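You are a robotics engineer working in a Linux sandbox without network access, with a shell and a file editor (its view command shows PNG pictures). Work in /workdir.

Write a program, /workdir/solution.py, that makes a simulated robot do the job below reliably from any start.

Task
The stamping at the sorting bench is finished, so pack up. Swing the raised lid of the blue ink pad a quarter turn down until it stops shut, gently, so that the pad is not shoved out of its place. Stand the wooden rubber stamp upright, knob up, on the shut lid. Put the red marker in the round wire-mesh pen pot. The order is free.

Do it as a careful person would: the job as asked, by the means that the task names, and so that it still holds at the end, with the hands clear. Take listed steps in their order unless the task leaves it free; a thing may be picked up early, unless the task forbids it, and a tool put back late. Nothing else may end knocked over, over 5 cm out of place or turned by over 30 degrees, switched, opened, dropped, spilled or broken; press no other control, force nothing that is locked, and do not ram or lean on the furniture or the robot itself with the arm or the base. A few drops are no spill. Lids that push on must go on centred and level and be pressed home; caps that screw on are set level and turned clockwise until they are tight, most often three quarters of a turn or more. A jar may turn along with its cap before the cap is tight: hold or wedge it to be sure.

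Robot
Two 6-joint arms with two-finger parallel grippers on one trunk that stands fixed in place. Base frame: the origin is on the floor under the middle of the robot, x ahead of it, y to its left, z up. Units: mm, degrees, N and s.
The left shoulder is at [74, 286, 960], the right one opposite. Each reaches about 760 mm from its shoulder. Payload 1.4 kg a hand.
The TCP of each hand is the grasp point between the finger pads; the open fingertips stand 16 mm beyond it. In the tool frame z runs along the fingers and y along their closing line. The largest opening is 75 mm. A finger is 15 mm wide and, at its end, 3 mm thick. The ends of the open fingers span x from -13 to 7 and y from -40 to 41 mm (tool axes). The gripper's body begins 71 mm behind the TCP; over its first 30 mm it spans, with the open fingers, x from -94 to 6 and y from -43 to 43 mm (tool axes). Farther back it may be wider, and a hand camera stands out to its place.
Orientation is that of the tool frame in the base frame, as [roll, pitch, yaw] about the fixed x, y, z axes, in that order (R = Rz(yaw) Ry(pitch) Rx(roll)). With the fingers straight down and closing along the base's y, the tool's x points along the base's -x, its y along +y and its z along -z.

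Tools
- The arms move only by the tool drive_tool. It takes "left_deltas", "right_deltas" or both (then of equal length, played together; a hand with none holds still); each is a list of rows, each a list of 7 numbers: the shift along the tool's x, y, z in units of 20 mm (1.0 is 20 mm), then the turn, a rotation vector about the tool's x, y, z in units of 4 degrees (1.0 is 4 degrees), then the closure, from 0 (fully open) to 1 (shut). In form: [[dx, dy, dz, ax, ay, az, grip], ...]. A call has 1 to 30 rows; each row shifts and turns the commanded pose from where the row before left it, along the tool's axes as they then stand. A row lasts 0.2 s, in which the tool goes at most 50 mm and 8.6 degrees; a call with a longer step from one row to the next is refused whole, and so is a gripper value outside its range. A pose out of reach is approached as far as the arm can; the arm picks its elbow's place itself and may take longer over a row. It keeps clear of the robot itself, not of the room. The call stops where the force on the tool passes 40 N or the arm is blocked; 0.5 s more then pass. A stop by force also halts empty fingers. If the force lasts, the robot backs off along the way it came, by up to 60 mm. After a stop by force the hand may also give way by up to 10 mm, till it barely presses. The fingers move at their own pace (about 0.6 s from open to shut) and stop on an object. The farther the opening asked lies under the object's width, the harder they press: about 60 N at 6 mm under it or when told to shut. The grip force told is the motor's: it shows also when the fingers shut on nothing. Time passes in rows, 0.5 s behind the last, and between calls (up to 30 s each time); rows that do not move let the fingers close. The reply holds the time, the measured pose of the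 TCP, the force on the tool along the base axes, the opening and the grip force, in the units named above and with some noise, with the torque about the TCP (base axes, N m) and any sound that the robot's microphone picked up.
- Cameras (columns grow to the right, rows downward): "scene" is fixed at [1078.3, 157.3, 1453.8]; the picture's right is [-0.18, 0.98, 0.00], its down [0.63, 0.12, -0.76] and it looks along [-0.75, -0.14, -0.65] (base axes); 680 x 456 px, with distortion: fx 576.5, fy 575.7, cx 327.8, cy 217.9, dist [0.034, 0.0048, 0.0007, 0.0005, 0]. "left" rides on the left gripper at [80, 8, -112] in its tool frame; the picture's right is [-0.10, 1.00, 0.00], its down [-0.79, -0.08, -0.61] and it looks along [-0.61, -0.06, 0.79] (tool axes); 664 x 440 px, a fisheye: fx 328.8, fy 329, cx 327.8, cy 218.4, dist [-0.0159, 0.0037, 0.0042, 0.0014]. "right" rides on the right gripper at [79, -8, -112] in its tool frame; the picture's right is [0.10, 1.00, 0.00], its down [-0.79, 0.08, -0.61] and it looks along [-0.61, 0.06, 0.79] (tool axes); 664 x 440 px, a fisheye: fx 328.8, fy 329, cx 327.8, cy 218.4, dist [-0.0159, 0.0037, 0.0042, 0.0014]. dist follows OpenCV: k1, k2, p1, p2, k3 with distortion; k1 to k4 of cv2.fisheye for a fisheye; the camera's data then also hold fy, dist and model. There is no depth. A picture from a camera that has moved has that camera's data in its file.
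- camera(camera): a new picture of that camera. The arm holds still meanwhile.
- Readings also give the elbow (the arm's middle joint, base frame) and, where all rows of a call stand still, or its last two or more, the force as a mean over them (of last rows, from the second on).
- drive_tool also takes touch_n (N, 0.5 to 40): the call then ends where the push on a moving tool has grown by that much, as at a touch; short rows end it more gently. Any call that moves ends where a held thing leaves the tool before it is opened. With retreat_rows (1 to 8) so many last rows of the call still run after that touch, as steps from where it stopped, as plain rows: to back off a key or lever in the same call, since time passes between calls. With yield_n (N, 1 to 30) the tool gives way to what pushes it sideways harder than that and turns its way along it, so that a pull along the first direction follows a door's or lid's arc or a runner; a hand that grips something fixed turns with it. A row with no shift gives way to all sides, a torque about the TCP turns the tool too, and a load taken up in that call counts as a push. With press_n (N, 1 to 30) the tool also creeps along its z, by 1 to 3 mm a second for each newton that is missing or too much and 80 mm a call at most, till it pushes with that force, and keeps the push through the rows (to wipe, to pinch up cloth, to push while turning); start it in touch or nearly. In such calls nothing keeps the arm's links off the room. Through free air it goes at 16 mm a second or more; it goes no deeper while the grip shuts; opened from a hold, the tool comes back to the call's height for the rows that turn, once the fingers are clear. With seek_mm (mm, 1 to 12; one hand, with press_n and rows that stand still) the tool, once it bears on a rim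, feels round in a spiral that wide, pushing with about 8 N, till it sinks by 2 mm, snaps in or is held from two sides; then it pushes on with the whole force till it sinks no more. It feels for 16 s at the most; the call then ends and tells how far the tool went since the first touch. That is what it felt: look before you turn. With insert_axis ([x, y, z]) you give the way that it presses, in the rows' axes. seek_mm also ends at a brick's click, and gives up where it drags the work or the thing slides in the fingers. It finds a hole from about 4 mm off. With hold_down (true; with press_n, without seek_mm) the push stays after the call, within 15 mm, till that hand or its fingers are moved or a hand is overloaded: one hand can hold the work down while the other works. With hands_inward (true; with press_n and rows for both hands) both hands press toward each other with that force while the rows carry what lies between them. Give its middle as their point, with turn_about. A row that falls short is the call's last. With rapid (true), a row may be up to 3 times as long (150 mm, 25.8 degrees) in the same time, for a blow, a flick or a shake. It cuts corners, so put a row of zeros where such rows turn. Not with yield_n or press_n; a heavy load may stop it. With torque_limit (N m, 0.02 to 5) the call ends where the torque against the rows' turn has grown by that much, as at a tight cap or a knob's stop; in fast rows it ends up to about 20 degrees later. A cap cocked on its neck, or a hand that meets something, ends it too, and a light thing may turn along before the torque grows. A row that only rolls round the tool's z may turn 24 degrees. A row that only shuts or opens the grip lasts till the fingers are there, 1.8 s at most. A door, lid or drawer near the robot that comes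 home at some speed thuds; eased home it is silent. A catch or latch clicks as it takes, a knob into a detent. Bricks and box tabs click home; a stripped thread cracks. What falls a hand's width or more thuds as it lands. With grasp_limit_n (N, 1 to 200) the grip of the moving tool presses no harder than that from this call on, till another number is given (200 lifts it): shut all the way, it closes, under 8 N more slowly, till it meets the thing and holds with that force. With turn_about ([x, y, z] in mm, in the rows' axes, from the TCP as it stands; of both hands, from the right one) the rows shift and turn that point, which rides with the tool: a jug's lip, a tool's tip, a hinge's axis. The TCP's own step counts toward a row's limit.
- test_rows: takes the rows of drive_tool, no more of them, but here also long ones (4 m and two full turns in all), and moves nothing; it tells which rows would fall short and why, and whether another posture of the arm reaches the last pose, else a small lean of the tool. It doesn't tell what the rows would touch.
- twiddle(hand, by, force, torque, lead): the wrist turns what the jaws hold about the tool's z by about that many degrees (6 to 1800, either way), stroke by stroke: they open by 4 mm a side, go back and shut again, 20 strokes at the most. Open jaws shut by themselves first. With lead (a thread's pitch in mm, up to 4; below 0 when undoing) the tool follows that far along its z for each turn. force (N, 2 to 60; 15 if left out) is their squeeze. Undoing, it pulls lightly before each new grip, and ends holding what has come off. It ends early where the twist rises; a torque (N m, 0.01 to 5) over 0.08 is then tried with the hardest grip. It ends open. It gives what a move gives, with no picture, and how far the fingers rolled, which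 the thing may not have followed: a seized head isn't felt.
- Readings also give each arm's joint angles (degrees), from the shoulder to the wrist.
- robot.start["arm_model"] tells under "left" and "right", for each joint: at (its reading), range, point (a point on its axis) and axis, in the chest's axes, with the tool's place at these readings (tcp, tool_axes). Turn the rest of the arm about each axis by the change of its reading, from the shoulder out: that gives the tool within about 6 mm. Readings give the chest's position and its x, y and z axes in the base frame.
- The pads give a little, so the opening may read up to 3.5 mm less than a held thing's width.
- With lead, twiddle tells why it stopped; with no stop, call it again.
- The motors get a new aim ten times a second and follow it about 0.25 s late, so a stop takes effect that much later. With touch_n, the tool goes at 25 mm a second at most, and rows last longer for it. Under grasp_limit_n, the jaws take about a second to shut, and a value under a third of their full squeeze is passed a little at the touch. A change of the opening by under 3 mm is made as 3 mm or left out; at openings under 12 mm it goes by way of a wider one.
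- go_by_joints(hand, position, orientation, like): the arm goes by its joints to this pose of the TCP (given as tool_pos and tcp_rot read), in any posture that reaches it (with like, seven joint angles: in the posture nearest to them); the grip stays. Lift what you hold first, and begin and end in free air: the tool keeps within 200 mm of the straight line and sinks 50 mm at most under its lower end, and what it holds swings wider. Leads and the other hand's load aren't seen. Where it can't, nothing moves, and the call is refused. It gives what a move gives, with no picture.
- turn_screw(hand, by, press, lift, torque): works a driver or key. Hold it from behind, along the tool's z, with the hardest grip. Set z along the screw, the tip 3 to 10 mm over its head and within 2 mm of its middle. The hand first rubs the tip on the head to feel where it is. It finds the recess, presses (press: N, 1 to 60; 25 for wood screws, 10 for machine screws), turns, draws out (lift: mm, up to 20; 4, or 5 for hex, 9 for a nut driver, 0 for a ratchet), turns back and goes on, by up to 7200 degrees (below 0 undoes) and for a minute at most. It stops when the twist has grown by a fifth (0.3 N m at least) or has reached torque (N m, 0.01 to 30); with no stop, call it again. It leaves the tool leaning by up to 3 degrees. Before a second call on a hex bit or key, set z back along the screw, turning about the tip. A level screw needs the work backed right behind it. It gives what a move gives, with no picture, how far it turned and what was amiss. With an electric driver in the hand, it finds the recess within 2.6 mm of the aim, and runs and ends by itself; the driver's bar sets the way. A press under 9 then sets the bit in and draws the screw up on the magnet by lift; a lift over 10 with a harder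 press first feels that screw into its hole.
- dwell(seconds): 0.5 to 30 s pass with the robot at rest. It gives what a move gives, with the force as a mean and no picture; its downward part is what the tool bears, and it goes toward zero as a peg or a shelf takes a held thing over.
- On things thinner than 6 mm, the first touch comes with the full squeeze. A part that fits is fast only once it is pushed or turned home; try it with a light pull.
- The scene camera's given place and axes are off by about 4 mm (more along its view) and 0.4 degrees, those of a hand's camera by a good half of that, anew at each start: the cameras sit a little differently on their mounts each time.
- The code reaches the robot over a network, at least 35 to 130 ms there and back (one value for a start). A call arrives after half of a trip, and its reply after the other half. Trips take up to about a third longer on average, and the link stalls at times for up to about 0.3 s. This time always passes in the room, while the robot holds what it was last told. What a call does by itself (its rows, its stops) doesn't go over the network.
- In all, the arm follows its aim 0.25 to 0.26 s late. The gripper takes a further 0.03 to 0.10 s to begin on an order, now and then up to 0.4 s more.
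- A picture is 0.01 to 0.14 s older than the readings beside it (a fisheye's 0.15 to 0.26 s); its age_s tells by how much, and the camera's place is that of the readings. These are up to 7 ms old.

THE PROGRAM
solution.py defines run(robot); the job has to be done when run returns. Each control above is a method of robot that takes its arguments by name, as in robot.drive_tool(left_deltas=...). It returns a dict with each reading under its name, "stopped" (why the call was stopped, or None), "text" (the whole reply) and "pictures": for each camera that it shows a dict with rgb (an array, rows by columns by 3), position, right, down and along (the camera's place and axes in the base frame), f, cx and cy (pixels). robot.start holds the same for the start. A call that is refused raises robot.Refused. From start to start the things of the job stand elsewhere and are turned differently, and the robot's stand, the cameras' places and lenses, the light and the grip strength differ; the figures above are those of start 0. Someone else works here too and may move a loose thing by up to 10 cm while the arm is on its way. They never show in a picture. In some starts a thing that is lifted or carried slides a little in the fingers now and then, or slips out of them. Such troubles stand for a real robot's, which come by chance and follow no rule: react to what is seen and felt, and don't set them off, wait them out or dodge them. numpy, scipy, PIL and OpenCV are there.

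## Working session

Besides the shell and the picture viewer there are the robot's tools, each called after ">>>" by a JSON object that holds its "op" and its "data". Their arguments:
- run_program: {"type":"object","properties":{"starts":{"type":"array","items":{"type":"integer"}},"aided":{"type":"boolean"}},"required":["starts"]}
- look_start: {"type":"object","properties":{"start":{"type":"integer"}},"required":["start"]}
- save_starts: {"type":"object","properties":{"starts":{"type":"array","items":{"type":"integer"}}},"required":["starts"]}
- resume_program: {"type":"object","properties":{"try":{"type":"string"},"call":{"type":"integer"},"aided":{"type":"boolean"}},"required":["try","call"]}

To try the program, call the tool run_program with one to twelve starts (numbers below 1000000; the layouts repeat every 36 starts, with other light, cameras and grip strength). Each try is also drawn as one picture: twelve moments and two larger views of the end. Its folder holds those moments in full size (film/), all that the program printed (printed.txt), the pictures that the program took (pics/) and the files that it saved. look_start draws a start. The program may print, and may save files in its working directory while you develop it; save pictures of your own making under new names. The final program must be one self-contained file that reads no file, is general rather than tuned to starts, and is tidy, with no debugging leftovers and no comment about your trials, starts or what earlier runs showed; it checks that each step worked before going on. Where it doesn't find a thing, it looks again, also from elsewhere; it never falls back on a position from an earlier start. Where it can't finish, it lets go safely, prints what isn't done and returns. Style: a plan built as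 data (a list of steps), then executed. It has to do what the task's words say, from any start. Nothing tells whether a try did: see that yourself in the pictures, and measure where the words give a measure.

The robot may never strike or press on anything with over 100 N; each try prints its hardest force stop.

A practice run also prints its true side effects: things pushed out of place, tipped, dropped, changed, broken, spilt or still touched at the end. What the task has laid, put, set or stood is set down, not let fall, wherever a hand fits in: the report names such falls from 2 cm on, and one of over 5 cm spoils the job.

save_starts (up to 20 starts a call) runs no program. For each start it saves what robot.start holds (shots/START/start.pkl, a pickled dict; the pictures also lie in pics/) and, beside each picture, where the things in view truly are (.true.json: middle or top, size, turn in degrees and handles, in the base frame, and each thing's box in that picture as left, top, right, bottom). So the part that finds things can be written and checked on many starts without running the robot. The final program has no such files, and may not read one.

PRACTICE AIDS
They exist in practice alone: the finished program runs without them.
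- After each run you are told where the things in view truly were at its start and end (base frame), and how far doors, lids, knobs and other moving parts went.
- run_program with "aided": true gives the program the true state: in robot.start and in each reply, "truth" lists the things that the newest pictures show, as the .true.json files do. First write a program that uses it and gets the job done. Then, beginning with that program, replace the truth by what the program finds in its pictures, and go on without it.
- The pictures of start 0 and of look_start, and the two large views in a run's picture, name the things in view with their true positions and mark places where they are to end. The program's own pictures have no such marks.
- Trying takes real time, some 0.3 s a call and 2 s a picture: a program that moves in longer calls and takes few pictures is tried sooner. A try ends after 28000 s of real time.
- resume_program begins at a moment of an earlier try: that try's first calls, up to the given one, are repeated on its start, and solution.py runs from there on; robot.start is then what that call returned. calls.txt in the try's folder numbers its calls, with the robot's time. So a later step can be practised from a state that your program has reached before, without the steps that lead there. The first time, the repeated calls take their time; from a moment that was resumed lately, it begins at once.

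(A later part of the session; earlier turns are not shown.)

```bash
cd /workdir; cat exp2.py; echo ------; cat exp3.py; for d in runs/00[2-7]_*; do echo "$d: $(grep -c . $d/printed.txt) $(grep -ci thud $d/printed.txt)"; done | head -20
```

```text
def _exp(robot):
    job = Job(robot); job.park(*job.arms); job.survey(); self = job
    arm = self.arms[1]
    pad = self.things[Pad.name].pose
    best = None
    def hand(pad, axes, sg, d, z, op):
        return Pose(pad.outer([0, 36 - d, z]) - axes @ [0, sg * op / 2, 16], axes)
    for side, flip in product(range(-40, 41, 10), (0, 180)):
        axes = pad.axes @ turn(X, 12) @ turn(Y, side) @ np.diag([-1., 1, -1]) @ turn(Z, flip)
        sg = 1 if flip else -1
        P = Planner(arm, {**self.things, Pad.name: self.things[Pad.name]._replace(shape=SHUT_PAD)})
        c = P.strain(Pose.stack([hand(pad, axes, sg, *k, 40) for k in [(20, 100), (20, 58), (78, 18)]]), 60, (Pad.name, BENCH)).max() + abs(side) / 30
        if best is None or c < best[0]: best = c, axes, sg, side
    c, axes, sg, side = best; print(c, side)
    H = lambda d, z, op: hand(self.things[Pad.name].pose, axes, sg, d, z, op)
    self.inspect(arm, Pad.name, H(24, 150, 44), OPEN)
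    self.inspect(arm, Pad.name, H(24, 110, 44), OPEN)
    self.travel(arm, H(24, 100, 44), 44.)
    arm.settle(H(24, 100, 44), 3)
    arm.settle(H(24, 58, 44), 3)
    def say(a):
        self.view(arm); m = LOG['moves'][-1]
        tip = self.things[Pad.name].pose.inner(arm.pose.outer([0, sg * arm.width / 2, 16]))
        print(a, 'lid', TRUE['ink pad lid']['now'], TRUE['ink pad']['centre'], 'd,z', round(36 - tip[1], 1), round(tip[2], 1), m['extra'])
    say('in')
    for d, z, op in [(30, 54, 30), (36, 52, 24), (36, 50, 44), (34, 36, 60), (40, 24, 75), (46, ZEND, 75)]:
        arm.line(H(d, z, op), 3, op); say((d, z))
    arm.settle(H(50, ZEND, 75), 1.5); say('s')
    for d in range(52, 82, 2):
        arm.line(H(d, ZEND, 75), 1); say(d)
        if TRUE['ink pad lid']['now'] < 0.5: break
    self.view()
    arm.line(arm.pose.shifted(60 * Z))
_run = _exp
------

def _exp(robot):
    job = Job(robot); job.park(*job.arms); job.survey(); self = job
    arm = self.arms[1]
    pad = self.things[Pad.name].pose
    best = None
    def hand(pad, axes, sg, d, z, op):
        return Pose(pad.outer([0, 36 - d, z]) - axes @ [0, sg * op / 2, 16], axes)
    for side, flip in product(range(-40, 41, 10), (0, 180)):
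        axes = pad.axes @ turn(X, 32) @ turn(Y, side) @ np.diag([-1., 1, -1]) @ turn(Z, flip)
        sg = 1 if flip else -1
        P = Planner(arm, {**self.things, Pad.name: self.things[Pad.name]._replace(shape=SHUT_PAD)})
        c = P.strain(Pose.stack([hand(pad, axes, sg, *k, 40) for k in [(20, 100), (20, 58), (78, 18)]]), 60, (Pad.name, BENCH)).max() + abs(side) / 30
        if best is None or c < best[0]: best = c, axes, sg, side
    c, axes, sg, side = best; print(c, side)
    H = lambda d, z, op: hand(self.things[Pad.name].pose, axes, sg, d, z, op)
    self.inspect(arm, Pad.name, H(24, 150, 44), OPEN)
    self.inspect(arm, Pad.name, H(24, 110, 44), OPEN)
    t = self.things[Pad.name]; self.things[Pad.name] = t._replace(pose=Pose([*t.pose.at[:2], 720], t.pose.axes))
    self.travel(arm, H(26, 100, 44), 44.)
    arm.settle(H(26, 100, 44), 3)
    arm.settle(H(26, 40, 44), 3)
    def say(a):
        self.view(arm); m = LOG['moves'][-1]
        tip = self.things[Pad.name].pose.inner(arm.pose.outer([0, sg * arm.width / 2, 16]))
        print(a, 'lid', TRUE['ink pad lid']['now'], TRUE['ink pad']['centre'][:2], 'd,z', round(36 - tip[1], 1), round(tip[2], 1), m['extra'] or '')
    say('in')
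    for d, z, op in [(34, 42, 30), (40, 40, 26), (46, 34, 32), (52, 29, 36)]:
        arm.line(H(d, z, op), 3, op); say((d, z))
    arm.settle(H(58, ZEND, 36), 1.5); say('s')
    for op in np.linspace(36, 75, 11)[1:]:
        arm.grip(op, 3); say(round(op))
        if TRUE['ink pad lid']['now'] < 0.5: break
    for k in range(5):
        if TRUE['ink pad lid']['now'] < 0.5: break
        arm.line(arm.pose.shifted(-2 * self.things[Pad.name].pose.axes[:, 1]), 1); say(k)
    self.view()
    arm.line(arm.pose.backed(60))
_run = _exp
runs/003_start0: 124 0
runs/004_start0: 11 0
runs/005_start0: 20 1
runs/005_start5: 20 1
runs/005_start9: 20 1
runs/006_start0: 12 1
runs/006_start9: 12 1
runs/007_start0: 12 1
runs/007_start7: 26 0
runs/007_start9: 26 0
```

```bash
cd /workdir; for d in runs/005_start0 runs/005_start9 runs/006_start0 runs/006_start9 runs/007_start0; do echo $d; tail -5 $d/printed.txt | cut -c1-130; done
```

```text
runs/005_start0
27 -0.0 [463.0, -162.0, 726.0] [466.2, -171.4, 775.8] {}
21 -0.0 [463.0, -162.0, 726.0] [468.7, -170.8, 768.7] {}
15 -0.0 [463.0, -162.0, 726.0] [470.8, -171.6, 766.1] {}
9 -0.0 [463.0, -162.0, 726.0] [472.7, -172.9, 761.6] {}
3 -0.0 [463.0, -162.0, 726.0] [472.7, -173.1, 753.3] {}
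runs/005_start9
27 -0.0 [496.0, -94.0, 726.0] [501.8, -107.9, 777.0] {}
21 -0.0 [496.0, -94.0, 726.0] [501.4, -108.6, 773.5] {}
15 -0.0 [496.0, -94.0, 726.0] [501.0, -113.0, 763.8] {}
9 -0.0 [496.0, -94.0, 726.0] [499.6, -114.1, 757.7] {}
3 -0.0 [496.0, -94.0, 726.0] [500.3, -114.3, 751.6] {}
runs/006_start0
(46, 44) lid -0.0 [463.0, -162.0, 726.0] d,z 45.3 38.8 {'heard': 'thud'}
(52, 34) lid -0.0 [463.0, -162.0, 726.0] d,z 51.8 30.7 {}
(56, 16) lid -0.0 [463.0, -162.0, 726.0] d,z 60.1 26.7 {}
s lid -0.0 [463.0, -162.0, 726.0] d,z 58.6 15.2 {}
60 lid -0.0 [463.0, -162.0, 726.0] d,z 60.2 15.7 {}
runs/006_start9
(46, 44) lid 43.6 [496.0, -94.0, 726.0] d,z 48.4 51.4 {}
(52, 34) lid -0.0 [496.0, -94.0, 726.0] d,z 50.9 34.1 {'heard': 'thud'}
(56, 16) lid -0.0 [496.0, -94.0, 726.0] d,z 54.2 16.9 {}
s lid -0.0 [495.0, -96.0, 726.0] d,z 58.7 15.6 {}
60 lid -0.0 [495.0, -96.0, 726.0] d,z 59.6 14.5 {}
runs/007_start0
(34, 36) lid -0.0 [446.0, -163.0, 726.0] d,z 33.6 34.8 {'heard': 'thud'}
(40, 24) lid -0.0 [446.0, -163.0, 726.0] d,z 41.0 27.5 {}
(46, 15) lid -0.0 [446.0, -163.0, 726.0] d,z 44.9 21.3 {}
s lid -0.0 [446.0, -163.0, 726.0] d,z 50.6 14.8 {}
52 lid -0.0 [446.0, -163.0, 726.0] d,z 51.2 15.2 {}
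```

```bash
cd /workdir; for d in runs/007_start7 runs/007_start9; do echo $d; cut -c1-100 $d/printed.txt | awk 'NR<9||NR%3==0||NR>24'; done; grep -n "turn(X, [0-9]*) @ turn(Y, side)\|ZEND" runs/007_start7/solution.py | head; grep -v "^[0-9(s]" runs/007_start0/printed.txt | head -5;  cut -c1-100 runs/007_start0/printed.txt | head -7
```

```text
runs/007_start7
0.4887001629109739 -10
  #6 right nk pad85.0 0.63 0.62 0.61 0.55 at [427, -120, 734] tilt [3.2, 1.5] err [9, 6, 6] 1 1.1s
  #8 right nk pad85.0 0.53 0.53 0.47 0.47 at [428, -121, 733] tilt [2.4, 0.9] err [10, 5, 5] 1 1.3s
in lid 85.0 [418.0, -126.0, 726.0] d,z 23.9 57.5 {}
(30, 54) lid 83.7 [418.0, -126.0, 726.0] d,z 30.8 45.8 {}
(36, 52) lid 70.5 [418.0, -126.0, 726.0] d,z 37.4 49.0 {}
(36, 50) lid 70.5 [418.0, -126.0, 726.0] d,z 37.6 52.9 {}
(34, 36) lid 70.5 [418.0, -126.0, 726.0] d,z 34.0 40.7 {}
(40, 24) lid 70.5 [418.0, -126.0, 726.0] d,z 38.9 24.1 {}
52 lid 45.7 [413.0, -127.0, 726.0] d,z 51.7 13.4 {}
58 lid 41.2 [410.0, -126.0, 726.0] d,z 59.6 13.9 {}
64 lid 35.8 [410.0, -126.0, 726.0] d,z 64.7 14.9 {}
70 lid 30.4 [410.0, -126.0, 726.0] d,z 69.9 15.1 {}
76 lid 22.9 [411.0, -126.0, 726.0] d,z 75.8 13.7 {}
78 lid 19.5 [411.0, -126.0, 726.0] d,z 78.3 14.6 {}
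80 lid 18.7 [411.0, -126.0, 726.0] d,z 78.7 14.8 {}
runs/007_start9
0.3333333333333333 -10
  #5 right nk pad85.0 0.66 0.66 0.66 0.58 at [499, -95, 721] tilt [2.4, -1.6] err [3, -1, -7] 2 1.0s
  #7 right nk pad85.0 0.67 0.63 0.62 0.51 at [500, -95, 721] tilt [3.2, -1.9] err [4, -1, -7] 2 1.1s
in lid 85.0 [496.0, -94.0, 726.0] d,z 24.2 55.5 {}
(30, 54) lid 79.2 [496.0, -94.0, 726.0] d,z 30.1 47.8 {}
(36, 52) lid 54.9 [496.0, -94.0, 726.0] d,z 37.6 45.3 {}
(36, 50) lid 51.3 [496.0, -94.0, 726.0] d,z 40.8 52.0 {}
(34, 36) lid 54.3 [496.0, -92.0, 726.0] d,z 33.2 46.1 {}
(40, 24) lid 39.5 [495.0, -86.0, 726.0] d,z 39.3 23.8 {}
52 lid 32.8 [493.0, -91.0, 726.0] d,z 52.0 16.1 {}
58 lid 31.8 [493.0, -91.0, 726.0] d,z 53.5 15.9 {}
64 lid 32.7 [497.0, -102.0, 726.0] d,z 64.5 15.9 {}
70 lid 32.3 [497.0, -105.0, 726.0] d,z 67.8 15.7 {}
76 lid 32.9 [496.0, -115.0, 726.0] d,z 77.6 15.9 {}
78 lid 32.5 [496.0, -116.0, 726.0] d,z 78.1 15.6 {}
80 lid 32.5 [496.0, -116.0, 726.0] d,z 78.4 15.6 {}
1068:ZEND=15
1078:        axes = pad.axes @ turn(X, 12) @ turn(Y, side) @ np.diag([-1., 1, -1]) @ turn(Z, flip)
1095:    for d, z, op in [(30, 54, 30), (36, 52, 24), (36, 50, 44), (34, 36, 60), (40, 24, 75), (46, ZEND, 75)]:
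1097:    arm.settle(H(50, ZEND, 75), 1.5); say('s')
1099:        arm.line(H(d, ZEND, 75), 1); say(d)
  #6 right nk pad85.0 0.73 0.73 0.73 0.50 at [460, -172, 728] tilt [-1.3, -1.5] err [-3, -10, 0] -3 1.0s
  #8 right nk pad85.0 0.57 0.57 0.43 0.43 at [464, -169, 733] tilt [-0.2, -1.8] err [1, -7, 5] -3 1.2s
in lid 85.0 [463.0, -162.0, 726.0] d,z 25.1 58.3 {}
0.2959726592037497 0
  #6 right nk pad85.0 0.73 0.73 0.73 0.50 at [460, -172, 728] tilt [-1.3, -1.5] err [-3, -10, 0] -3 
  #8 right nk pad85.0 0.57 0.57 0.43 0.43 at [464, -169, 733] tilt [-0.2, -1.8] err [1, -7, 5] -3 1.
in lid 85.0 [463.0, -162.0, 726.0] d,z 25.1 58.3 {}
(30, 54) lid 75.2 [463.0, -162.0, 726.0] d,z 32.4 61.5 {}
(36, 52) lid 53.4 [462.0, -162.0, 726.0] d,z 36.0 54.2 {}
(36, 50) lid 35.1 [447.0, -163.0, 726.0] d,z 37.0 41.6 {}
```

```bash
cd /workdir; ls; wc -l src/*.py; cat build.sh mk.sh
```

```text
bench.py
bench2.py
bench3.py
build.sh
bview.py
data.py
dev.py
devlog.py
e1.py
e2.py
e3.py
ed.py
edit1.py
edit2.py
edit3.py
edit4.py
edit5.py
edit6.py
exp1.py
exp10.py
exp11.py
exp12.py
exp13.py
exp14.py
exp15.py
exp16.py
exp17.py
exp18.py
exp19.py
exp2.py
exp3.py
exp4.py
exp5.py
exp6.py
exp7.py
exp8.py
exp9.py
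f_job_old.py
gal.py
held.py
heldeval.py
heldfit.py
heldpics.py
heldprof.py
heldset.py
heldstat.py
hist.py
kin0.py
lib.py
lib_old.py
mk.sh
pics
rel.py
replay.py
runs
sheet.py
shots
show.py
solution.py
src
src_v1
src_v2
src_v3
start0
t2.py
t3.py
t4.py
t5.py
t6.py
t7.py
t_b.py
t_c.py
t_col.py
t_col2.py
t_drift.py
t_ease.py
t_false.py
t_fing.py
t_forms.py
t_fp.py
t_glare.py
t_hand.py
t_held.py
t_k.py
t_lift.py
t_lift2.py
t_low.py
t_lowf.py
t_moved.py
t_os.py
t_pinch.py
t_pinch2.py
t_pinch3.py
t_pinch4.py
t_pinch5.py
t_pinch6.py
t_pinch7.py
t_pinch8.py
t_pinch9.py
t_plan.py
t_plan2.py
t_plan3.py
t_scene.py
t_side.py
t_tmp.py
t_tmp2.py
t_two.py
t_two_pass.py
t_van.py
v
  107 src/a_head.py
  195 src/b_shapes.py
  323 src/c_view.py
  247 src/d_arm.py
  298 src/e_plan.py
  449 src/f_job.py
 1619 total
#!/bin/bash
cd /workdir; cat src/[a-z]_*.py > ${1:-lib.py}
#!/bin/bash
cd /workdir; ./build.sh; cat lib.py devlog.py $1 > solution.py; python -c "import solution"
```

```bash
cd /workdir; cat src/a_head.py src/d_arm.py
```

```text
"""Pack up the stamping bench: shut the ink pad, stand the stamp on it, put the marker in the pen pot.

Units are mm and degrees, in the robot's base frame unless a name says otherwise.
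"""
from collections import namedtuple
from copy import copy
from itertools import combinations_with_replacement, product

import cv2
import numpy as np
from scipy.spatial import ConvexHull
from scipy.spatial.transform import Rotation

BENCH_Z = 720.0
X, Y, Z = np.eye(3)


# ---------------------------------------------------------------- geometry

def unit(v):
    v = np.asarray(v, float)
    return v / np.maximum(np.linalg.norm(v, axis=-1, keepdims=True), 1e-9)


def turn(axis, degrees):
    """Rotation matrix (or a stack of them, for an array of angles) about an axis."""
    x, y, z = unit(axis)
    cross, angle = np.array([[0, -z, y], [z, 0, -x], [-y, x, 0]]), np.radians(degrees)[..., None, None]
    return np.eye(3) + np.sin(angle) * cross + (1 - np.cos(angle)) * (cross @ cross)


def turn_vector(matrix):
    return Rotation.from_matrix(matrix).as_rotvec(degrees=True)


def turn_onto(a, b):
    """The least rotation that takes direction a to direction b."""
    return Rotation.align_vectors([b], [a])[0].as_matrix()


def ramp(value, low, high):
    return np.clip((value - low) / (high - low), 0, 1)


def grid(*values):
    return [column.ravel() for column in np.meshgrid(*(np.asarray(v, float) for v in values), indexing="ij")]


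def spaced(low, high, step):
    """Middles of the equal pieces, about a step long, of an interval."""
    count = max(1, round((high - low) / step))
    return low + (np.arange(count) + 0.5) * (high - low) / count


class Pose:
    """A place and a rotation matrix whose columns are the local axes; or arrays of both."""

    def __init__(self, at, axes=np.eye(3)):
        at, axes = np.asarray(at, float), np.asarray(axes, float)
        shape = np.broadcast_shapes(at.shape[:-1], axes.shape[:-2])
        self.at, self.axes = np.broadcast_to(at, (*shape, 3)), np.broadcast_to(axes, (*shape, 3, 3))

    @staticmethod
    def join(*paths):
        """Single poses and lists of them, one after the other."""
        return Pose(np.vstack([path.at for path in paths]), np.vstack([path.axes.reshape(-1, 3, 3) for path in paths]))

    def __getitem__(self, index):
        return Pose(self.at[index], self.axes[index])

    def __matmul__(self, other):
        return Pose((self.axes @ other.at[..., None])[..., 0] + self.at, self.axes @ other.axes)

    def outer(self, points):
        """Local points (one, or a list) in the outer frame."""
        points = np.asarray(points, float)
        return points @ np.swapaxes(self.axes, -1, -2) + (self.at if points.ndim == 1 else self.at[..., None, :])

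    def inner(self, points):
        """Outer points in the frame of a single pose."""
        return (np.asarray(points, float) - self.at) @ self.axes

    def inverse(self):
        return Pose(-(self.at[..., None, :] @ self.axes)[..., 0, :], np.swapaxes(self.axes, -1, -2))

    def shifted(self, by):
        return Pose(self.at + by, self.axes)

    def backed(self, distance):
        return self.shifted(-distance * self.axes[..., 2])

    def toward(self, other, shares):
        """Poses so many shares of the straight way to another."""
        turns = Rotation.from_rotvec(np.outer(shares, turn_vector(other.axes @ self.axes.T)), degrees=True)
        return Pose(self.at + np.outer(shares, other.at - self.at), turns.as_matrix() @ self.axes)


ORIGIN = Pose(np.zeros(3))


def angle_between(poses, other):
    return np.linalg.norm(turn_vector(poses.axes @ other.axes.T), axis=-1)


def separation(poses, other):
    """Millimetres plus degrees."""
    return np.linalg.norm(poses.at - other.at, axis=-1) + angle_between(poses, other)


# ---------------------------------------------------------------- the arms

OPEN, FULL_GRIP = 75.0, 200
# The corners of the shut fingertips, and the ways in which the fingers' flanks run up from them.
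FINGERTIP = np.array(list(product([7, -8], [3, -3], [16])), float)
FLANKS = np.array([[7, 0, -36], [-34, 0, -36], [0, 12, -36], [0, -12, -36]], float)
# Balls (x, y, z, radius) in the tool frame. A finger's y counts from its inner face; its first few are its tip.
FINGER_BALLS = np.array([[2, 2, 11, 5], [-4, 2, 10, 5], [-3, 3, 0, 9], [-8, 4, -15, 14], [-7, 8, -34, 15], [-28, 6, -36, 13],
                         [-8, 11, -57, 17], [-36, 10, -56, 15], [-60, 9, -58, 14], [-83, 9, -60, 13]], float)
TIP_BALLS = 4
HAND_BALLS = np.array([*product([-18, -44, -70], [-24, 24], [-86], [24]), [-44, 0, -120, 32], [-44, 0, -166, 34],
                       [10, 0, -123, 10], [35, 0, -123, 10], [60, 0, -123, 12], [89, 0, -123, 24]], float)
FINGER_HULL = np.array([[9, -1, 18], [9, 5, 18], [-10, -1, 16], [8, 23, -55], [8, 25, -65], [8, -1, -65], [-60, -1, -65]], float)
PALM_HULL = np.array(list(product([2, -94], [-46, 0, 46], [-69, -101])), float)


class Setback(Exception):
    """A step didn't go as planned; it may be tried again."""


def hand_axes(heading, pitch, roll=0.0):
    """Fingers down, leaning by pitch toward the heading; with no roll they close along a level line."""
    return turn(Z, heading) @ turn(Y, -np.asarray(pitch, float)) @ np.diag([-1.0, 1, -1]) @ turn(Z, roll)


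def both_fingers(points, opening):
    mirrored = [points.copy(), points.copy()]
    for finger, side in zip(mirrored, (1, -1)):
        finger[:, 1] = side * (finger[:, 1] + opening / 2)
    return mirrored


def carried(poses, balls):
    middles = poses.outer(balls[:, :3])
    return np.concatenate([middles, np.broadcast_to(balls[:, 3:], (*middles.shape[:-1], 1))], axis=-1)


class Load(namedtuple("Load", "origin grasped pose")):
    """A thing in the hand: where it lay, its pose in the hand when it was grasped, and now."""

    @property
    def shape(self):
        return self.origin.shape

    @property
    def balls(self):
        return carried(self.pose, self.shape.balls)


class Linkage:
    """An arm's kinematics: a yaw, three parallel pitch joints, then the wrist's yaw and roll."""
    JOINTS = [0, 1, 3, 4, 5, 6]
    SQUARE = np.array([0, 0, 90, 0, 90, 0.0])
    # Near the ends of the wrist's yaw, its roll falls into line with its pitch and the arm would flip.
    MARGINS = np.outer([0, 0, 0, 0, 8, 0], [1, -1])

    def __init__(self, start, side):
        model = start["arm_model"][side]
        chest = Pose(start["chest position"], np.transpose(start["chest axes"]))
        self.zero, self.range = np.array(model["at"])[self.JOINTS], np.array(model["range"])[self.JOINTS] + self.MARGINS
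        self.points = chest.outer(np.array(model["point"])[self.JOINTS])
        self.axes = np.array(model["axis"])[self.JOINTS] @ chest.axes.T
        self.tool = chest @ Pose(model["tcp"], Rotation.from_matrix(np.transpose(model["tool_axes"])).as_matrix())
        self.tool, self.points, self.axes = self.forward(self.SQUARE)
        self.zero = self.SQUARE
        self.wrist = np.array([*self.points[4, :2], self.points[5, 2]])

    def forward(self, angles):
        """The tool's pose, and each joint's point and axis."""
        moved, points, axes = ORIGIN, [], []
        for point, axis, angle in zip(self.points, self.axes, np.moveaxis(angles - self.zero, -1, 0)):
            rotation = turn(axis, angle)
            moved = moved @ Pose(point - rotation @ point, rotation)
            points.append(moved.outer(point))
            axes.append(moved.axes @ axis)
        return moved @ self.tool, np.stack(points, -2), np.stack(axes, -2)

    def inverse(self, poses):
        """Joint angles for tool poses, and by how many degrees they stay inside their ranges."""
        moved = poses @ self.tool.inverse()
        x, y, z = np.moveaxis(moved.outer(self.wrist) - self.points[0], -1, 0)
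        yaw = np.degrees(np.arctan2(y, x))
        m = turn(Z, -yaw) @ moved.axes
        pitch = np.arctan2(-m[..., 2, 0], m[..., 0, 0])
        swing, roll = np.arcsin(np.clip(m[..., 1, 0], -1, 1)), np.arctan2(-m[..., 1, 2], m[..., 1, 1])
        shoulder, upper, fore, hand = np.diff([*self.points[:4], self.wrist], axis=0) @ [1, 0, 1j]
        span = np.hypot(x, y) + 1j * z - shoulder - hand * np.exp(-1j * pitch)
        stretch_left = abs(upper) + abs(fore) - abs(span)
        span *= 1 + np.minimum(stretch_left - 3, 0) / abs(span)
        cosine = (abs(span) ** 2 + abs(upper) ** 2 - abs(fore) ** 2) / (2 * abs(span) * abs(upper))
        elbow = abs(upper) * span / abs(span) * np.exp(1j * np.arccos(np.clip(cosine, -1, 1)))
        first, second = np.angle(upper / elbow), np.angle(fore / (span - elbow))
        turns = np.degrees(np.stack([np.radians(yaw), first, second - first, pitch - second, swing, roll], -1))
        angles = self.zero + turns * np.sign(np.sum(self.axes * [Z, Y, Y, Y, Z, X], axis=1))
        slack = np.minimum(angles - self.range[:, 0], self.range[:, 1] - angles).min(-1)
        return angles, np.where(abs(cosine) < 1, np.minimum(slack, 0.7 * (stretch_left - 8)), -90)

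    def within_reach(self, poses, margin=0.5):
        """The same poses, or ones near by that the joints allow. The tool rather leans than leaves its place."""
        for _ in range(4):
            allowed = self.forward(np.clip(self.inverse(poses)[0], self.range[:, 0] + margin, self.range[:, 1] - margin))[0]
            poses = Pose(poses.at, allowed.axes)
        return allowed

    def balls(self, angles, opening):
        """Balls that hold the hand (fingertips first, camera last) and balls that hold the arm behind it."""
        tool, points, axes = self.forward(angles)
        fingers = np.stack(both_fingers(FINGER_BALLS, opening), axis=1).reshape(-1, 4)
        motor = points[..., 4, :] + 25 * axes[..., 4, :] * np.sign(self.axes[4, 2])
        links = [points[..., i, :] * (1 - share) + points[..., i + 1, :] * share for i in (1, 2) for share in (0.2, 0.4, 0.6, 0.8, 1)]
        middles = np.stack([*links, motor], -2)
        return carried(tool, np.vstack([fingers, HAND_BALLS])), np.insert(middles, 3, 42.0, axis=-1)


class Arm:
    """One arm: where it is read to be, where it is told to be, and what it holds."""

    def __init__(self, robot, side):
        self.robot, self.side, self.linkage = robot, side, Linkage(robot.start, side)
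        self.base, self.picture = self.linkage.points[0], robot.start["pictures"][side]
        self.tilt, self.sag, self.opening, self.load, self.pressing = np.eye(3), 0.0, OPEN, None, False
        self.axes_at_setbacks = []
        self.read(robot.start)
        self.aim = self.reading
        self.camera = self.reading.inverse() @ camera_pose(self.picture)
        outward = 50 * np.sign(self.base[1])
        self.home = Pose([*(self.base + 270 * turn(Z, outward) @ X)[:2], 1020], hand_axes(outward, 15))

    def read(self, reply):
        axes = Rotation.from_euler("xyz", reply[f"{self.side}_tcp_rot"], degrees=True).as_matrix()
        self.reading = Pose(reply[f"{self.side}_tool_pos"], axes)
        self.angles = np.array(reply[f"{self.side}_joint angles"])[Linkage.JOINTS]
        self.width, self.upthrust = reply[f"{self.side}_gripper_width"], reply[f"{self.side}_contact_force"][2]

    @property
    def pose(self):
        """The reading, set right by the tilt and sag that the hand's camera has shown."""
        return Pose(self.reading.at - self.sag * Z, self.tilt @ self.reading.axes)

    @property
    def parked(self):
        return np.linalg.norm(self.pose.at - self.home.at) < 45

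    def as_read(self, poses):
        return Pose(poses.at + self.sag * Z, self.tilt.T @ poses.axes)

    def eased(self, pose):
        """A pose near by that keeps the joints a little off their ends."""
        read = self.linkage.within_reach(self.as_read(pose), 5)
        return Pose(read.at - self.sag * Z, self.tilt @ read.axes)

    def learn(self, sighting):
        self.tilt, self.sag = sighting.tilt @ self.tilt, self.sag + sighting.sag

    def balls(self):
        balls = self.linkage.balls(self.angles, self.width)
        return np.vstack([*balls, carried(self.pose, self.load.balls)] if self.load else balls)

    def lens(self, opening, load=None):
        """The hand's camera in the tool frame, blind where the fingers and a load are in its way."""
        lens = Lens(self.picture, self.camera)
        lens.hide_hulls([*both_fingers(FINGER_HULL, opening), PALM_HULL])
        if load:
            lens.hide_balls(load.balls + [0, 0, 0, 2])
        return lens

    def drive(self, aims, openings=None, **options):
        """One row for each aim. Where the robot stops or falls short, its next rows count from where it has got to."""
        openings, fell_short = np.broadcast_to(self.opening if openings is None else openings, len(aims.at)), False
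        for first in range(0, len(openings), 30):
            batch = range(first, min(first + 30, len(openings)))
            steps = [(aims[i - 1] if i else self.aim).inverse() @ aims[i] for i in batch]
            rows = [[*step.at / 20, *turn_vector(step.axes) / 4, 1 - openings[i] / OPEN] for i, step in zip(batch, steps)]
            reply = self.robot.drive_tool(**{f"{self.side}_deltas": np.array(rows).tolist()}, **options)
            self.read(reply)
            self.aim, self.opening = aims[batch[-1]], float(openings[batch[-1]])
            trouble, fell_short = reply["stopped"], fell_short or any("out of reach" in key for key in reply)
            if trouble or fell_short:
                self.aim = self.reading
            elif separation(self.reading, self.aim) > 50 and not self.pressing:
                trouble = "it lags far behind"
                self.relax()
            if self.load and self.width < 5:
                trouble, self.load = f"the {self.load.shape.name} slipped out", None
            if trouble:
                raise Setback(f"the {self.side} arm stopped short: {trouble}")

    def follow(self, path, speed, opening=None):
        """Take the aim along a fine path, at most speed mm a row, easing in and out."""
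        path = Pose.join(self.aim, path)
        steps = path[:-1].inverse() @ path[1:]
        sizes = np.maximum(np.linalg.norm(steps.at, axis=1) / speed, np.linalg.norm(turn_vector(steps.axes), axis=1) / 5)
        clock = np.concatenate([[0], np.cumsum(sizes + 1e-6)])
        count = int(np.ceil(1.3 * clock[-1]))
        time = np.arange(1, count + 1) / count
        marks = np.interp(clock[-1] * (time - 0.3 * np.sin(2 * np.pi * time) / (2 * np.pi)), clock, np.arange(len(clock)))
        before = np.minimum(marks.astype(int), len(sizes) - 1)
        aims = Pose.join(*(path[i].toward(path[i + 1], [mark - i]) for i, mark in zip(before, marks)))
        self.drive(self.linkage.within_reach(aims), opening)

    def aim_for(self, poses):
        """The aims that bring the hand to poses near by, given how it trails its aim now."""
        return Pose(poses.at + self.aim.at - self.pose.at, poses.axes @ self.pose.axes.T @ self.aim.axes)

    def line(self, target, speed=15, opening=None):
        self.follow(self.aim_for(target), speed, opening)

    def settle(self, target, within):
        """Go to a pose near by, and make up for the joints' friction until the reading is there."""
        for _ in range(6):
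            self.line(target)
            if self.reading.at[2] - self.aim.at[2] > 24:
                self.relax()
                raise Setback(f"the {self.side} hand has come down on something")
            if np.linalg.norm(self.pose.at - target.at) < within or np.linalg.norm(self.reading.at - self.aim.at) > 27:
                break

    def lower(self, touch, beyond, push=6):
        """Go down in short steps to where the hand or its load should touch, and at most so far beyond.
        Where the hand stays so much behind its aim, take the pressure off and tell how much higher than foreseen that is."""
        free, sinking = 0.0, True
        while (height := self.pose.at[2] - touch.at[2]) > -beyond:
            step = np.clip(height / 3, 3, 8)
            aside = np.clip(0.5 * (touch.at - self.pose.at), -step / 2, step / 2) * [1, 1, 0] * (sinking and height > 3)
            self.line(self.pose.shifted(aside - step * Z), 8)
            trail, sinking = self.reading.at[2] - self.aim.at[2], height - (self.pose.at[2] - touch.at[2]) > 0.6 * step
            if sinking:
                free = trail
            elif trail > max(free, 8) + push or (trail > free + 3 and self.upthrust > 12):
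                height = self.pose.at[2] - touch.at[2]
                self.line(self.pose.shifted((trail - 3) * Z), 8)
                return height
        return -np.inf

    def relax(self):
        """Bring the aim back to where the hand is."""
        self.pressing = True
        try:
            self.follow(self.reading, np.clip(separation(self.reading, self.aim) / 12, 8, 35))
        finally:
            self.pressing = False

    def grip(self, opening, rows, **options):
        """Move the fingers over so many rows, and give them time to get there."""
        self.drive(Pose.join(*[self.aim] * (rows + 1)), [*np.linspace(self.opening, opening, rows + 1)[1:], opening], **options)
```

```bash
cd /workdir; cat src/f_job.py
```

```text
# ---------------------------------------------------------------- the job

class Job:
    def __init__(self, robot):
        self.robot, self.things, self.missed = robot, Things(), {}
        self.forms = {shape.name: [shape] for shape in (OPEN_PAD, POT, MARKER, STAMP)}
        self.arms = [Arm(robot, side) for side in ("left", "right")]
        self.arm, self.pad_place = self.arms[0], None

    # ---- moving about

    def planner(self):
        """For the working arm, which also has to mind the other one unless that is parked."""
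        others = [ball for arm in self.arms if arm is not self.arm and not arm.parked for ball in arm.balls()]
        return Planner(self.arm, self.things, others)

    def travel(self, target, opening=OPEN):
        arm = self.arm
        opening, speed = (arm.opening, 22) if arm.load else (opening, 35)
        if opening < arm.opening:
            arm.grip(opening, 3)
        arm.follow(arm.as_read(self.planner().route(target, max(opening, arm.width))), speed, opening)

    def retire(self, arm):
        self.arm = arm
        self.withdraw()
        self.travel(arm.home, arm.opening)

    def park(self):
        """Both arms go home. Where one is stuck, the other makes room first."""
        for arm in 2 * sorted(self.arms, key=lambda arm: arm is not self.arm):
            if not arm.parked:
                self.do([(Job.retire, arm)])
        if not all(arm.parked for arm in self.arms):
            raise Setback("the hands are not clear of the bench")

    def take_turn(self, arm):
        """Only one arm at a time is over the bench."""
        if not all(other.parked for other in self.arms if other is not arm):
            self.park()
        self.arm = arm

    def withdraw(self):
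        """Straight up, until hand and load are clear of everything."""
        arm = self.arm
        if arm.pressing:
            arm.relax()
        poses = arm.pose.shifted(np.outer(range(0, 161, 20), Z))
        costs = self.planner().strain(poses, arm.width if arm.load else OPEN, (), arm.load)
        rise = np.argmin(np.maximum(costs + BARRED * (poses.at[:, 2] < BENCH_Z + 120), 4))
        if rise:
            arm.line(poses[rise].shifted(12 * Z), 12)

    def face(self, name, near):
        """Go to where, close to a pose, the hand's camera sees a thing well."""
        self.travel(*cheapest([self.planner().vantage(near, self.things[name])], f"see the {name}"))

    def overlook(self, thing, height, swing=0):
        """Take either empty hand to where it looks down on a thing."""
        plans = []
        for arm, pitch in product(self.arms, (0, 20, 40)):
            near = Pose([*thing.place[:2], BENCH_Z + height], hand_axes(heading_of(thing.place - arm.base) + swing, pitch))
            cost, pose = Planner(arm, self.things).vantage(near, thing)
            plans.append((cost + pitch / 30 + 3 * (arm is not self.arm), arm, pose))
        arm, pose = cheapest(plans, f"see the {thing.shape.name}")
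        self.take_turn(arm)
        self.travel(pose)

    # ---- looking

    def view(self, arm=None):
        """A picture from the scene camera or a hand's. The hand's also shows how its load sits."""
        camera = arm.side if arm else "scene"
        picture = self.robot.camera(camera=camera)["pictures"][camera]
        view = View(picture)
        if arm:
            arm.reading = view.camera @ arm.camera.inverse()
            view.mount(arm)
            view.blind = arm.lens(arm.width).blind
            if arm.load:
                arm.load = arm.load._replace(pose=view.find_held(arm.load.shape, arm.pose, arm.load.grasped))
                view.blind = arm.lens(arm.width, arm.load).blind
        for other in self.arms:
            if other is not arm:
                view.hide_balls(other.balls())
        return view

    def glance(self, but=None):
        """Note which things the scene camera plainly sees to have been moved, and tell their names."""
        view, moved = self.view(), []
        for name, old in self.things.items():
            new = name != but and view.find_again(old, [old.shape])
            if new and np.linalg.norm(new.place - old.place) > 35:
                if view.share_seen(old.shape, old.pose) > 0.7 or view.share_seen(new.shape, new.pose) > 0.9:
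                    self.things[name] = new
                    moved.append(name)
        return moved

    def locate(self, *names):
        """Find the things whose places are not known: by the scene camera where it is sure, else by a search."""
        lost = [name for name in names if name not in self.things or not self.things[name].score]
        if not lost:
            self.glance()
            return
        self.park()
        for name in lost:
            self.things.pop(name, None)
        view = self.view()
        guesses = {name: view.find_any(self.forms[name], 400 * X, 750) for name in lost}
        for name, found in guesses.items():
            if found and found[0].score > 1.2 and not (name in self.missed and found[0].matches(self.missed[name], 40)):
                self.things[name] = found[0]
        for name in lost:
            if name not in self.things:
                self.search(name, guesses[name])

    def search(self, name, guesses):
        """Look from above at the likely places, until two pictures from different sides agree on the thing."""
        places = [*guesses[:1], *filter(None, [self.missed.get(name)]), *self.things.values(), *guesses[1:4]]
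        for swing in (0, 35, -35) * 3:
            if not places:
                break
            near = places.pop(0)
            if self.do([(Job.overlook, near, 190, swing)]):
                for found in self.view(self.arm).find_any(self.forms[name], near.place, 260)[:1]:
                    if found.score > 1 and any(found.matches(guess, 35) for guess in guesses):
                        self.things[name] = found
                        return
                    if found.score > 1:
                        guesses, places = [found, *guesses], [found, *places]

    def look(self, name):
        """Find a thing anew with the working hand's camera, and learn from it how the hand is held."""
        self.glance(but=name)
        old, view = self.things[name], self.view(self.arm)
        new = view.find_again(old, self.forms[name])
        if new is None or new.score < 0.45:
            self.lose(name)
        self.things[name] = new
        if new.shape is not old.shape:
            raise Setback(f"the {name} is not as it was thought to be")
        self.arm.learn(new)
        view.mount(self.arm)
        self.note_neighbours(view, new)
        return view

    def note_neighbours(self, view, thing):
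        """Narrow gaps are best judged within one picture."""
        for name, old in self.things.items():
            close = old is not thing and np.linalg.norm(old.place - thing.place) < old.shape.span + thing.shape.span + 20
            if close and view.share_seen(old.shape, old.pose) > 0.7:
                new = view.held_still().find_again(old, [old.shape])
                if new and new.score > 1:
                    self.things[name] = new

    def confirm(self, name):
        """A further look from where the hand is. The thing may be hidden or hard to make out from there."""
        if moved := self.glance(but=name):
            raise Setback(f"the {moved[0]} has been moved")
        view, old = self.view(self.arm), self.things[name]
        new, in_sight = view.find_again(old, [old.shape]), view.share_seen(old.shape, old.pose) > 0.55
        if new and not new.matches(old):
            self.things[name] = new
            raise Setback(f"the {name} has been moved")
        if in_sight and not new and view.edge_evidence(old.shape, old.pose, 4) < 0.62:
            self.lose(name)
        if in_sight and new and new.score > 0.9 + np.linalg.norm(turn_vector(new.tilt)) / 8:
            self.things[name] = new
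            self.arm.learn(new)

    def lose(self, name):
        """Until it has been looked for, the hand still keeps clear of where it was."""
        self.missed[name] = self.things[name] = self.things[name]._replace(score=0.0)
        raise Setback(f"the {name} is not where it was")

    # ---- handling

    def approach(self, name, grasp, opening):
        """Bring the open fingers round a thing, and see on the way that it stays where it is."""
        arm = self.arm
        self.travel(grasp().shifted(50 * Z), opening)
        self.confirm(name)
        arm.settle(grasp().shifted(27 * Z), 3)
        self.confirm(name)
        if grasp().at[2] - tip_depth(grasp().axes) > BENCH_Z + 5:
            arm.settle(grasp().shifted(14 * Z), 2)
            arm.settle(grasp(), 2)
        elif not -12 < arm.lower(grasp(), 12) < 12:
            raise Setback(f"the fingertips did not find the bench beside the {name}")

    def raise_lid(self):
        """A lid that has fallen flat open offers nothing to push on, so it is first stood up."""
        self.forms[Pad.name], pad = PAD_FORMS, self.things[Pad.name]
        if pad.shape is FLAT_PAD:
            self.pad_place = self.pad_place or pad.pose
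            self.lead_pad(Planner.raise_lid)

    def restore_pad(self):
        """A pad that was swivelled for that is put back as it lay."""
        for _ in range(3 if self.pad_place else 0):
            pad = self.things[Pad.name]
            if pad.shape is OPEN_PAD and separation(pad.pose, self.pad_place) > 15:
                self.attempt([(Job.lead_pad, lambda planner: planner.move_pad(self.pad_place))])

    def lead_pad(self, plan):
        """Pinch the lid and lead it along a planned way, at the end of which it stands.
        The pinch is light, except on a side wall, where the lid would sag about the fingers' closing line."""
        way, _, _, arm = cheapest([(*plan(Planner(arm, self.things)), arm) for arm in self.arms], "take hold of the lid")
        self.take_turn(arm)

        def path():
            return self.things[Pad.name].pose @ way

        self.face(Pad.name, path()[0].shifted(100 * Z))
        self.look(Pad.name)
        way, opening, goal = cheapest([plan(self.planner())], "take hold of the lid")
        self.approach(Pad.name, lambda: path()[0], opening)
        try:
            arm.grip(0.0, 1, grasp_limit_n=FULL_GRIP if abs(way[0].axes[0, 1]) > 0.7 else 1)
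            if not 1 < arm.width < 12:
                raise Setback(f"the grip on the lid is {arm.width} mm wide")
            arm.follow(arm.aim_for(path().shifted(arm.pose.at - path()[0].at)), 8)
            self.things[Pad.name] = Sighting(OPEN_PAD, self.things[Pad.name].pose @ goal)
        finally:
            arm.grip(opening - 10, 1)
            arm.grip(opening - 10, 0, grasp_limit_n=FULL_GRIP)
            arm.line(arm.pose.backed(40), 8)
        self.withdraw()

    def shut_lid(self):
        """Draw the shut fingertips slowly over the hinge from behind the lid, then feel that it lies on the pad."""
        if self.things[Pad.name].shape is not OPEN_PAD:
            return
        axes, arm = cheapest([(*Planner(arm, self.things).push(), arm) for arm in self.arms], "reach the lid")
        self.take_turn(arm)

        def arc():
            return push_path(self.things[Pad.name].pose, axes, np.linspace(PUSH_START, 12, 24))

        self.face(Pad.name, arc()[0].shifted(90 * Z))
        self.look(Pad.name)
        axes, = cheapest([self.planner().push()], "reach the lid")
        self.face(Pad.name, arc()[0].shifted(55 * Z))
        self.confirm(Pad.name)
        self.travel(arc()[0].shifted(50 * Z), 0.0)
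        self.confirm(Pad.name)
        arm.settle(arc()[0], 3)
        self.confirm(Pad.name)
        arm.follow(arm.aim_for(arc()), 5)
        pad = self.things[Pad.name] = self.things[Pad.name]._replace(shape=SHUT_PAD)
        arm.lower(push_path(pad.pose, axes, [0])[0], 6, push=0)
        arm.line(arm.pose.shifted(60 * Z))

    def bring_near(self, errand):
        """Where neither hand can take a thing straight to its goal, first lay it somewhere better."""
        def least_cost(things):
            return min(Planner(arm, things).carry(errand)[0] for arm in self.arms)

        if least_cost(self.things) < BARRED:
            return
        origin = self.things[errand.name]
        goals, entries, cost = on_bench(self.things, origin, self.things[errand.target].place)
        cost += [least_cost(Things({**self.things, errand.name: origin._replace(pose=goal)})) for goal in goals]
        relay = errand._replace(target=BENCH, goals=lambda things: (goals, entries, cost))
        self.pick(relay)
        self.set_down(relay)
        self.locate(errand.name)

    def pick(self, errand):
        name = errand.name
        choice, _, arm = cheapest([(*Planner(arm, self.things).carry(errand), arm) for arm in self.arms], f"take the {name}")
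        self.take_turn(arm)

        def grasp():
            return errand.grasps(self.things[name].pose)[0][choice]

        self.face(name, grasp().shifted(100 * Z))
        self.look(name)
        choice, opening = cheapest([self.planner().carry(errand)], f"take the {name}")
        self.approach(name, grasp, opening)
        held = grasp().inverse() @ self.things[name].pose
        self.confirm(name)
        arm.grip(0.0, 6)
        origin = self.missed[name] = self.things.pop(name)
        self.forms[name] = errand.forms
        if not errand.width[0] < arm.width < errand.width[1]:
            arm.grip(opening, 4)
            raise Setback(f"the grip on the {name} is {arm.width} mm wide")
        arm.load = Load(origin, held, held)
        arm.line(arm.pose.shifted(60 * Z), 10)

    def set_down(self, errand):
        arm, what = self.arm, f"set the {errand.name} down"

        def hand(stage):
            return errand.goals(self.things)[stage][choice] @ arm.load.pose.inverse()

        self.glance()
        choice, = cheapest([self.planner().set_down(errand, arm.load)], what)
        if errand.target != BENCH:
            self.face(errand.target, hand(ENTRY))
            self.look(errand.target)
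            choice, = cheapest([self.planner().set_down(errand, arm.load, as_held=True)], what)
        self.travel(hand(ENTRY))
        if errand.target != BENCH:
            self.confirm(errand.target)
        arm.settle(hand(ENTRY), 4)
        if not -18 < arm.lower(hand(GOAL), 18) < 18:
            raise Setback(f"the {errand.name} did not come to rest at the right height")
        if errand.target != BENCH:
            self.confirm(errand.target)
        self.let_go(errand.free)

    def let_go(self, opening):
        arm = self.arm
        arm.load = None
        arm.grip(arm.width + 3, 2)
        arm.grip(opening, 5)
        arm.line(arm.pose.backed(50), 10)
        arm.line(arm.pose.shifted(50 * Z), 20)

    def deliver(self):
        """Try once more to take the load where it belongs."""
        if self.arm.load:
            self.set_down(ERRANDS[self.arm.load.shape.name])

    def put_back(self):
        """Free the hand: set its load down on the bench, best where it lay."""
        if self.arm.load:
            origin = self.arm.load.origin
            goals = on_bench(self.things, origin, origin.place)
            self.set_down(ERRANDS[origin.shape.name]._replace(target=BENCH, goals=lambda things: goals))

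    def put_down_here(self):
        """The last resort to free the hand: straight down until something bears the load."""
        arm = self.arm
        if arm.load:
            try:
                arm.lower(arm.pose.shifted((BENCH_Z - arm.pose.at[2]) * Z), 0)
            finally:
                self.let_go(arm.width + 25)

    # ---- checking

    def check_lid(self):
        """From above, the lid's bright top shows where the felt was. Once shut, it stays so."""
        self.locate(Pad.name)
        self.overlook(self.things[Pad.name], 130)
        self.look(Pad.name)
        pad = self.things[Pad.name]
        if pad.shape is not SHUT_PAD or pad.score < 1.1:
            raise Setback("the lid is not seen to be shut")
        self.forms[Pad.name] = [SHUT_PAD]

    def require_shut_lid(self):
        if self.things[Pad.name].shape is not SHUT_PAD:
            raise Setback("the lid is not shut")

    def check_marker(self):
        """Its red barrel shows in the pot's mouth, and it is not lying beside the pot."""
        for swing in (0, 40, -40) * (Marker.name not in self.things):
            self.things[Pot.name], self.forms[Pot.name] = self.things[Pot.name]._replace(shape=FULL_POT), [FULL_POT]
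            self.overlook(self.things[Pot.name], 225, swing)
            view, pot = self.look(Pot.name), self.things[Pot.name]
            if any(lying.score > 1 and not lying.overlaps(pot) for lying in view.find(MARKER, pot.place, 190)):
                break
            if view.area(RED, pot.pose.outer(ring(Pot.RADIUS, Pot.HEIGHT, 10)[0])) > 100:
                return
        self.things[Pot.name], self.forms[Pot.name] = self.things[Pot.name]._replace(shape=POT), [POT]
        raise Setback("the marker is not in the pot")

    def check_stamp(self):
        """It stands upright, well inside the lid's edges."""
        for swing in (0, 40) * (Stamp.name not in self.things):
            pad = self.things[Pad.name]
            self.overlook(Sighting(STAMP_ON_LID, pad.pose @ STAMP_ON_LID.rest), 160, swing)
            view = self.view(self.arm)
            for stamp in view.find_any([STAMP_ON_LID, *STAMP_TO_LID.forms[1:]], pad.place, 130)[:1]:
                if stamp.shape is STAMP_ON_LID and stamp.score > 1:
                    view.hide_balls(carried(stamp.pose, Stamp.balls))
                    pad = view.find_again(pad, [SHUT_PAD])
                    if pad and np.all(abs(pad.pose.inner(stamp.pose.at)[:2]) < [32, 22]):
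                        self.things[Stamp.name], self.things[Pad.name] = stamp, pad
                        return
        raise Setback("the stamp is not standing on the lid")

    # ---- running a list of actions

    def do(self, actions):
        """Whether all actions went through."""
        try:
            for action, *arguments in actions:
                action(self, *arguments)
        except (Setback, self.robot.Refused) as setback:
            print(f"setback: {setback}")
            return False
        return True

    def attempt(self, actions):
        """The same, but after a setback the hand is left empty and clear."""
        if self.do(actions):
            return True
        self.arm.axes_at_setbacks.append(self.arm.pose.axes)
        any(self.do(recovery) for recovery in RECOVERIES)
        return False

    def try_step(self, step):
        """Only the checks tell whether a step is done."""
        self.attempt(step.actions)
        return self.attempt(step.checks)


# ---------------------------------------------------------------- the plan

Step = namedtuple("Step", "title actions checks")
ROUNDS, TRIES = 2, 4
PLAN = [
    Step("shut the lid of the ink pad",
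         actions=[(Job.locate, Pad.name, Pot.name, Marker.name, Stamp.name),
                  (Job.raise_lid,),
                  (Job.restore_pad,),
                  (Job.shut_lid,)],
         checks=[(Job.check_lid,)]),
    Step("put the marker in the pen pot",
         actions=[(Job.locate, Pot.name, Marker.name),
                  (Job.bring_near, MARKER_TO_POT),
                  (Job.pick, MARKER_TO_POT),
                  (Job.set_down, MARKER_TO_POT)],
         checks=[(Job.check_marker,)]),
    Step("stand the stamp on the shut lid",
         actions=[(Job.locate, Pad.name, Stamp.name),
                  (Job.require_shut_lid,),
                  (Job.bring_near, STAMP_TO_LID),
                  (Job.pick, STAMP_TO_LID),
                  (Job.set_down, STAMP_TO_LID)],
         checks=[(Job.check_stamp,)]),
]
RECOVERIES = 2 * [[(Job.withdraw,), (Job.deliver,)]] + 3 * [[(Job.withdraw,), (Job.put_back,)]] + [[(Job.put_down_here,)]]


def run(robot):
    """A step that fails is taken up again after the others, which may have cleared its way."""
    job, undone = Job(robot), PLAN
    for _ in range(ROUNDS):
        undone = [step for step in undone if not any(job.try_step(step) for _ in range(TRIES))]
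    any(job.attempt([(Job.park,)]) for _ in range(3))
    print(f"Not done: {'; '.join(step.title for step in undone)}." if undone else "All done.")
```

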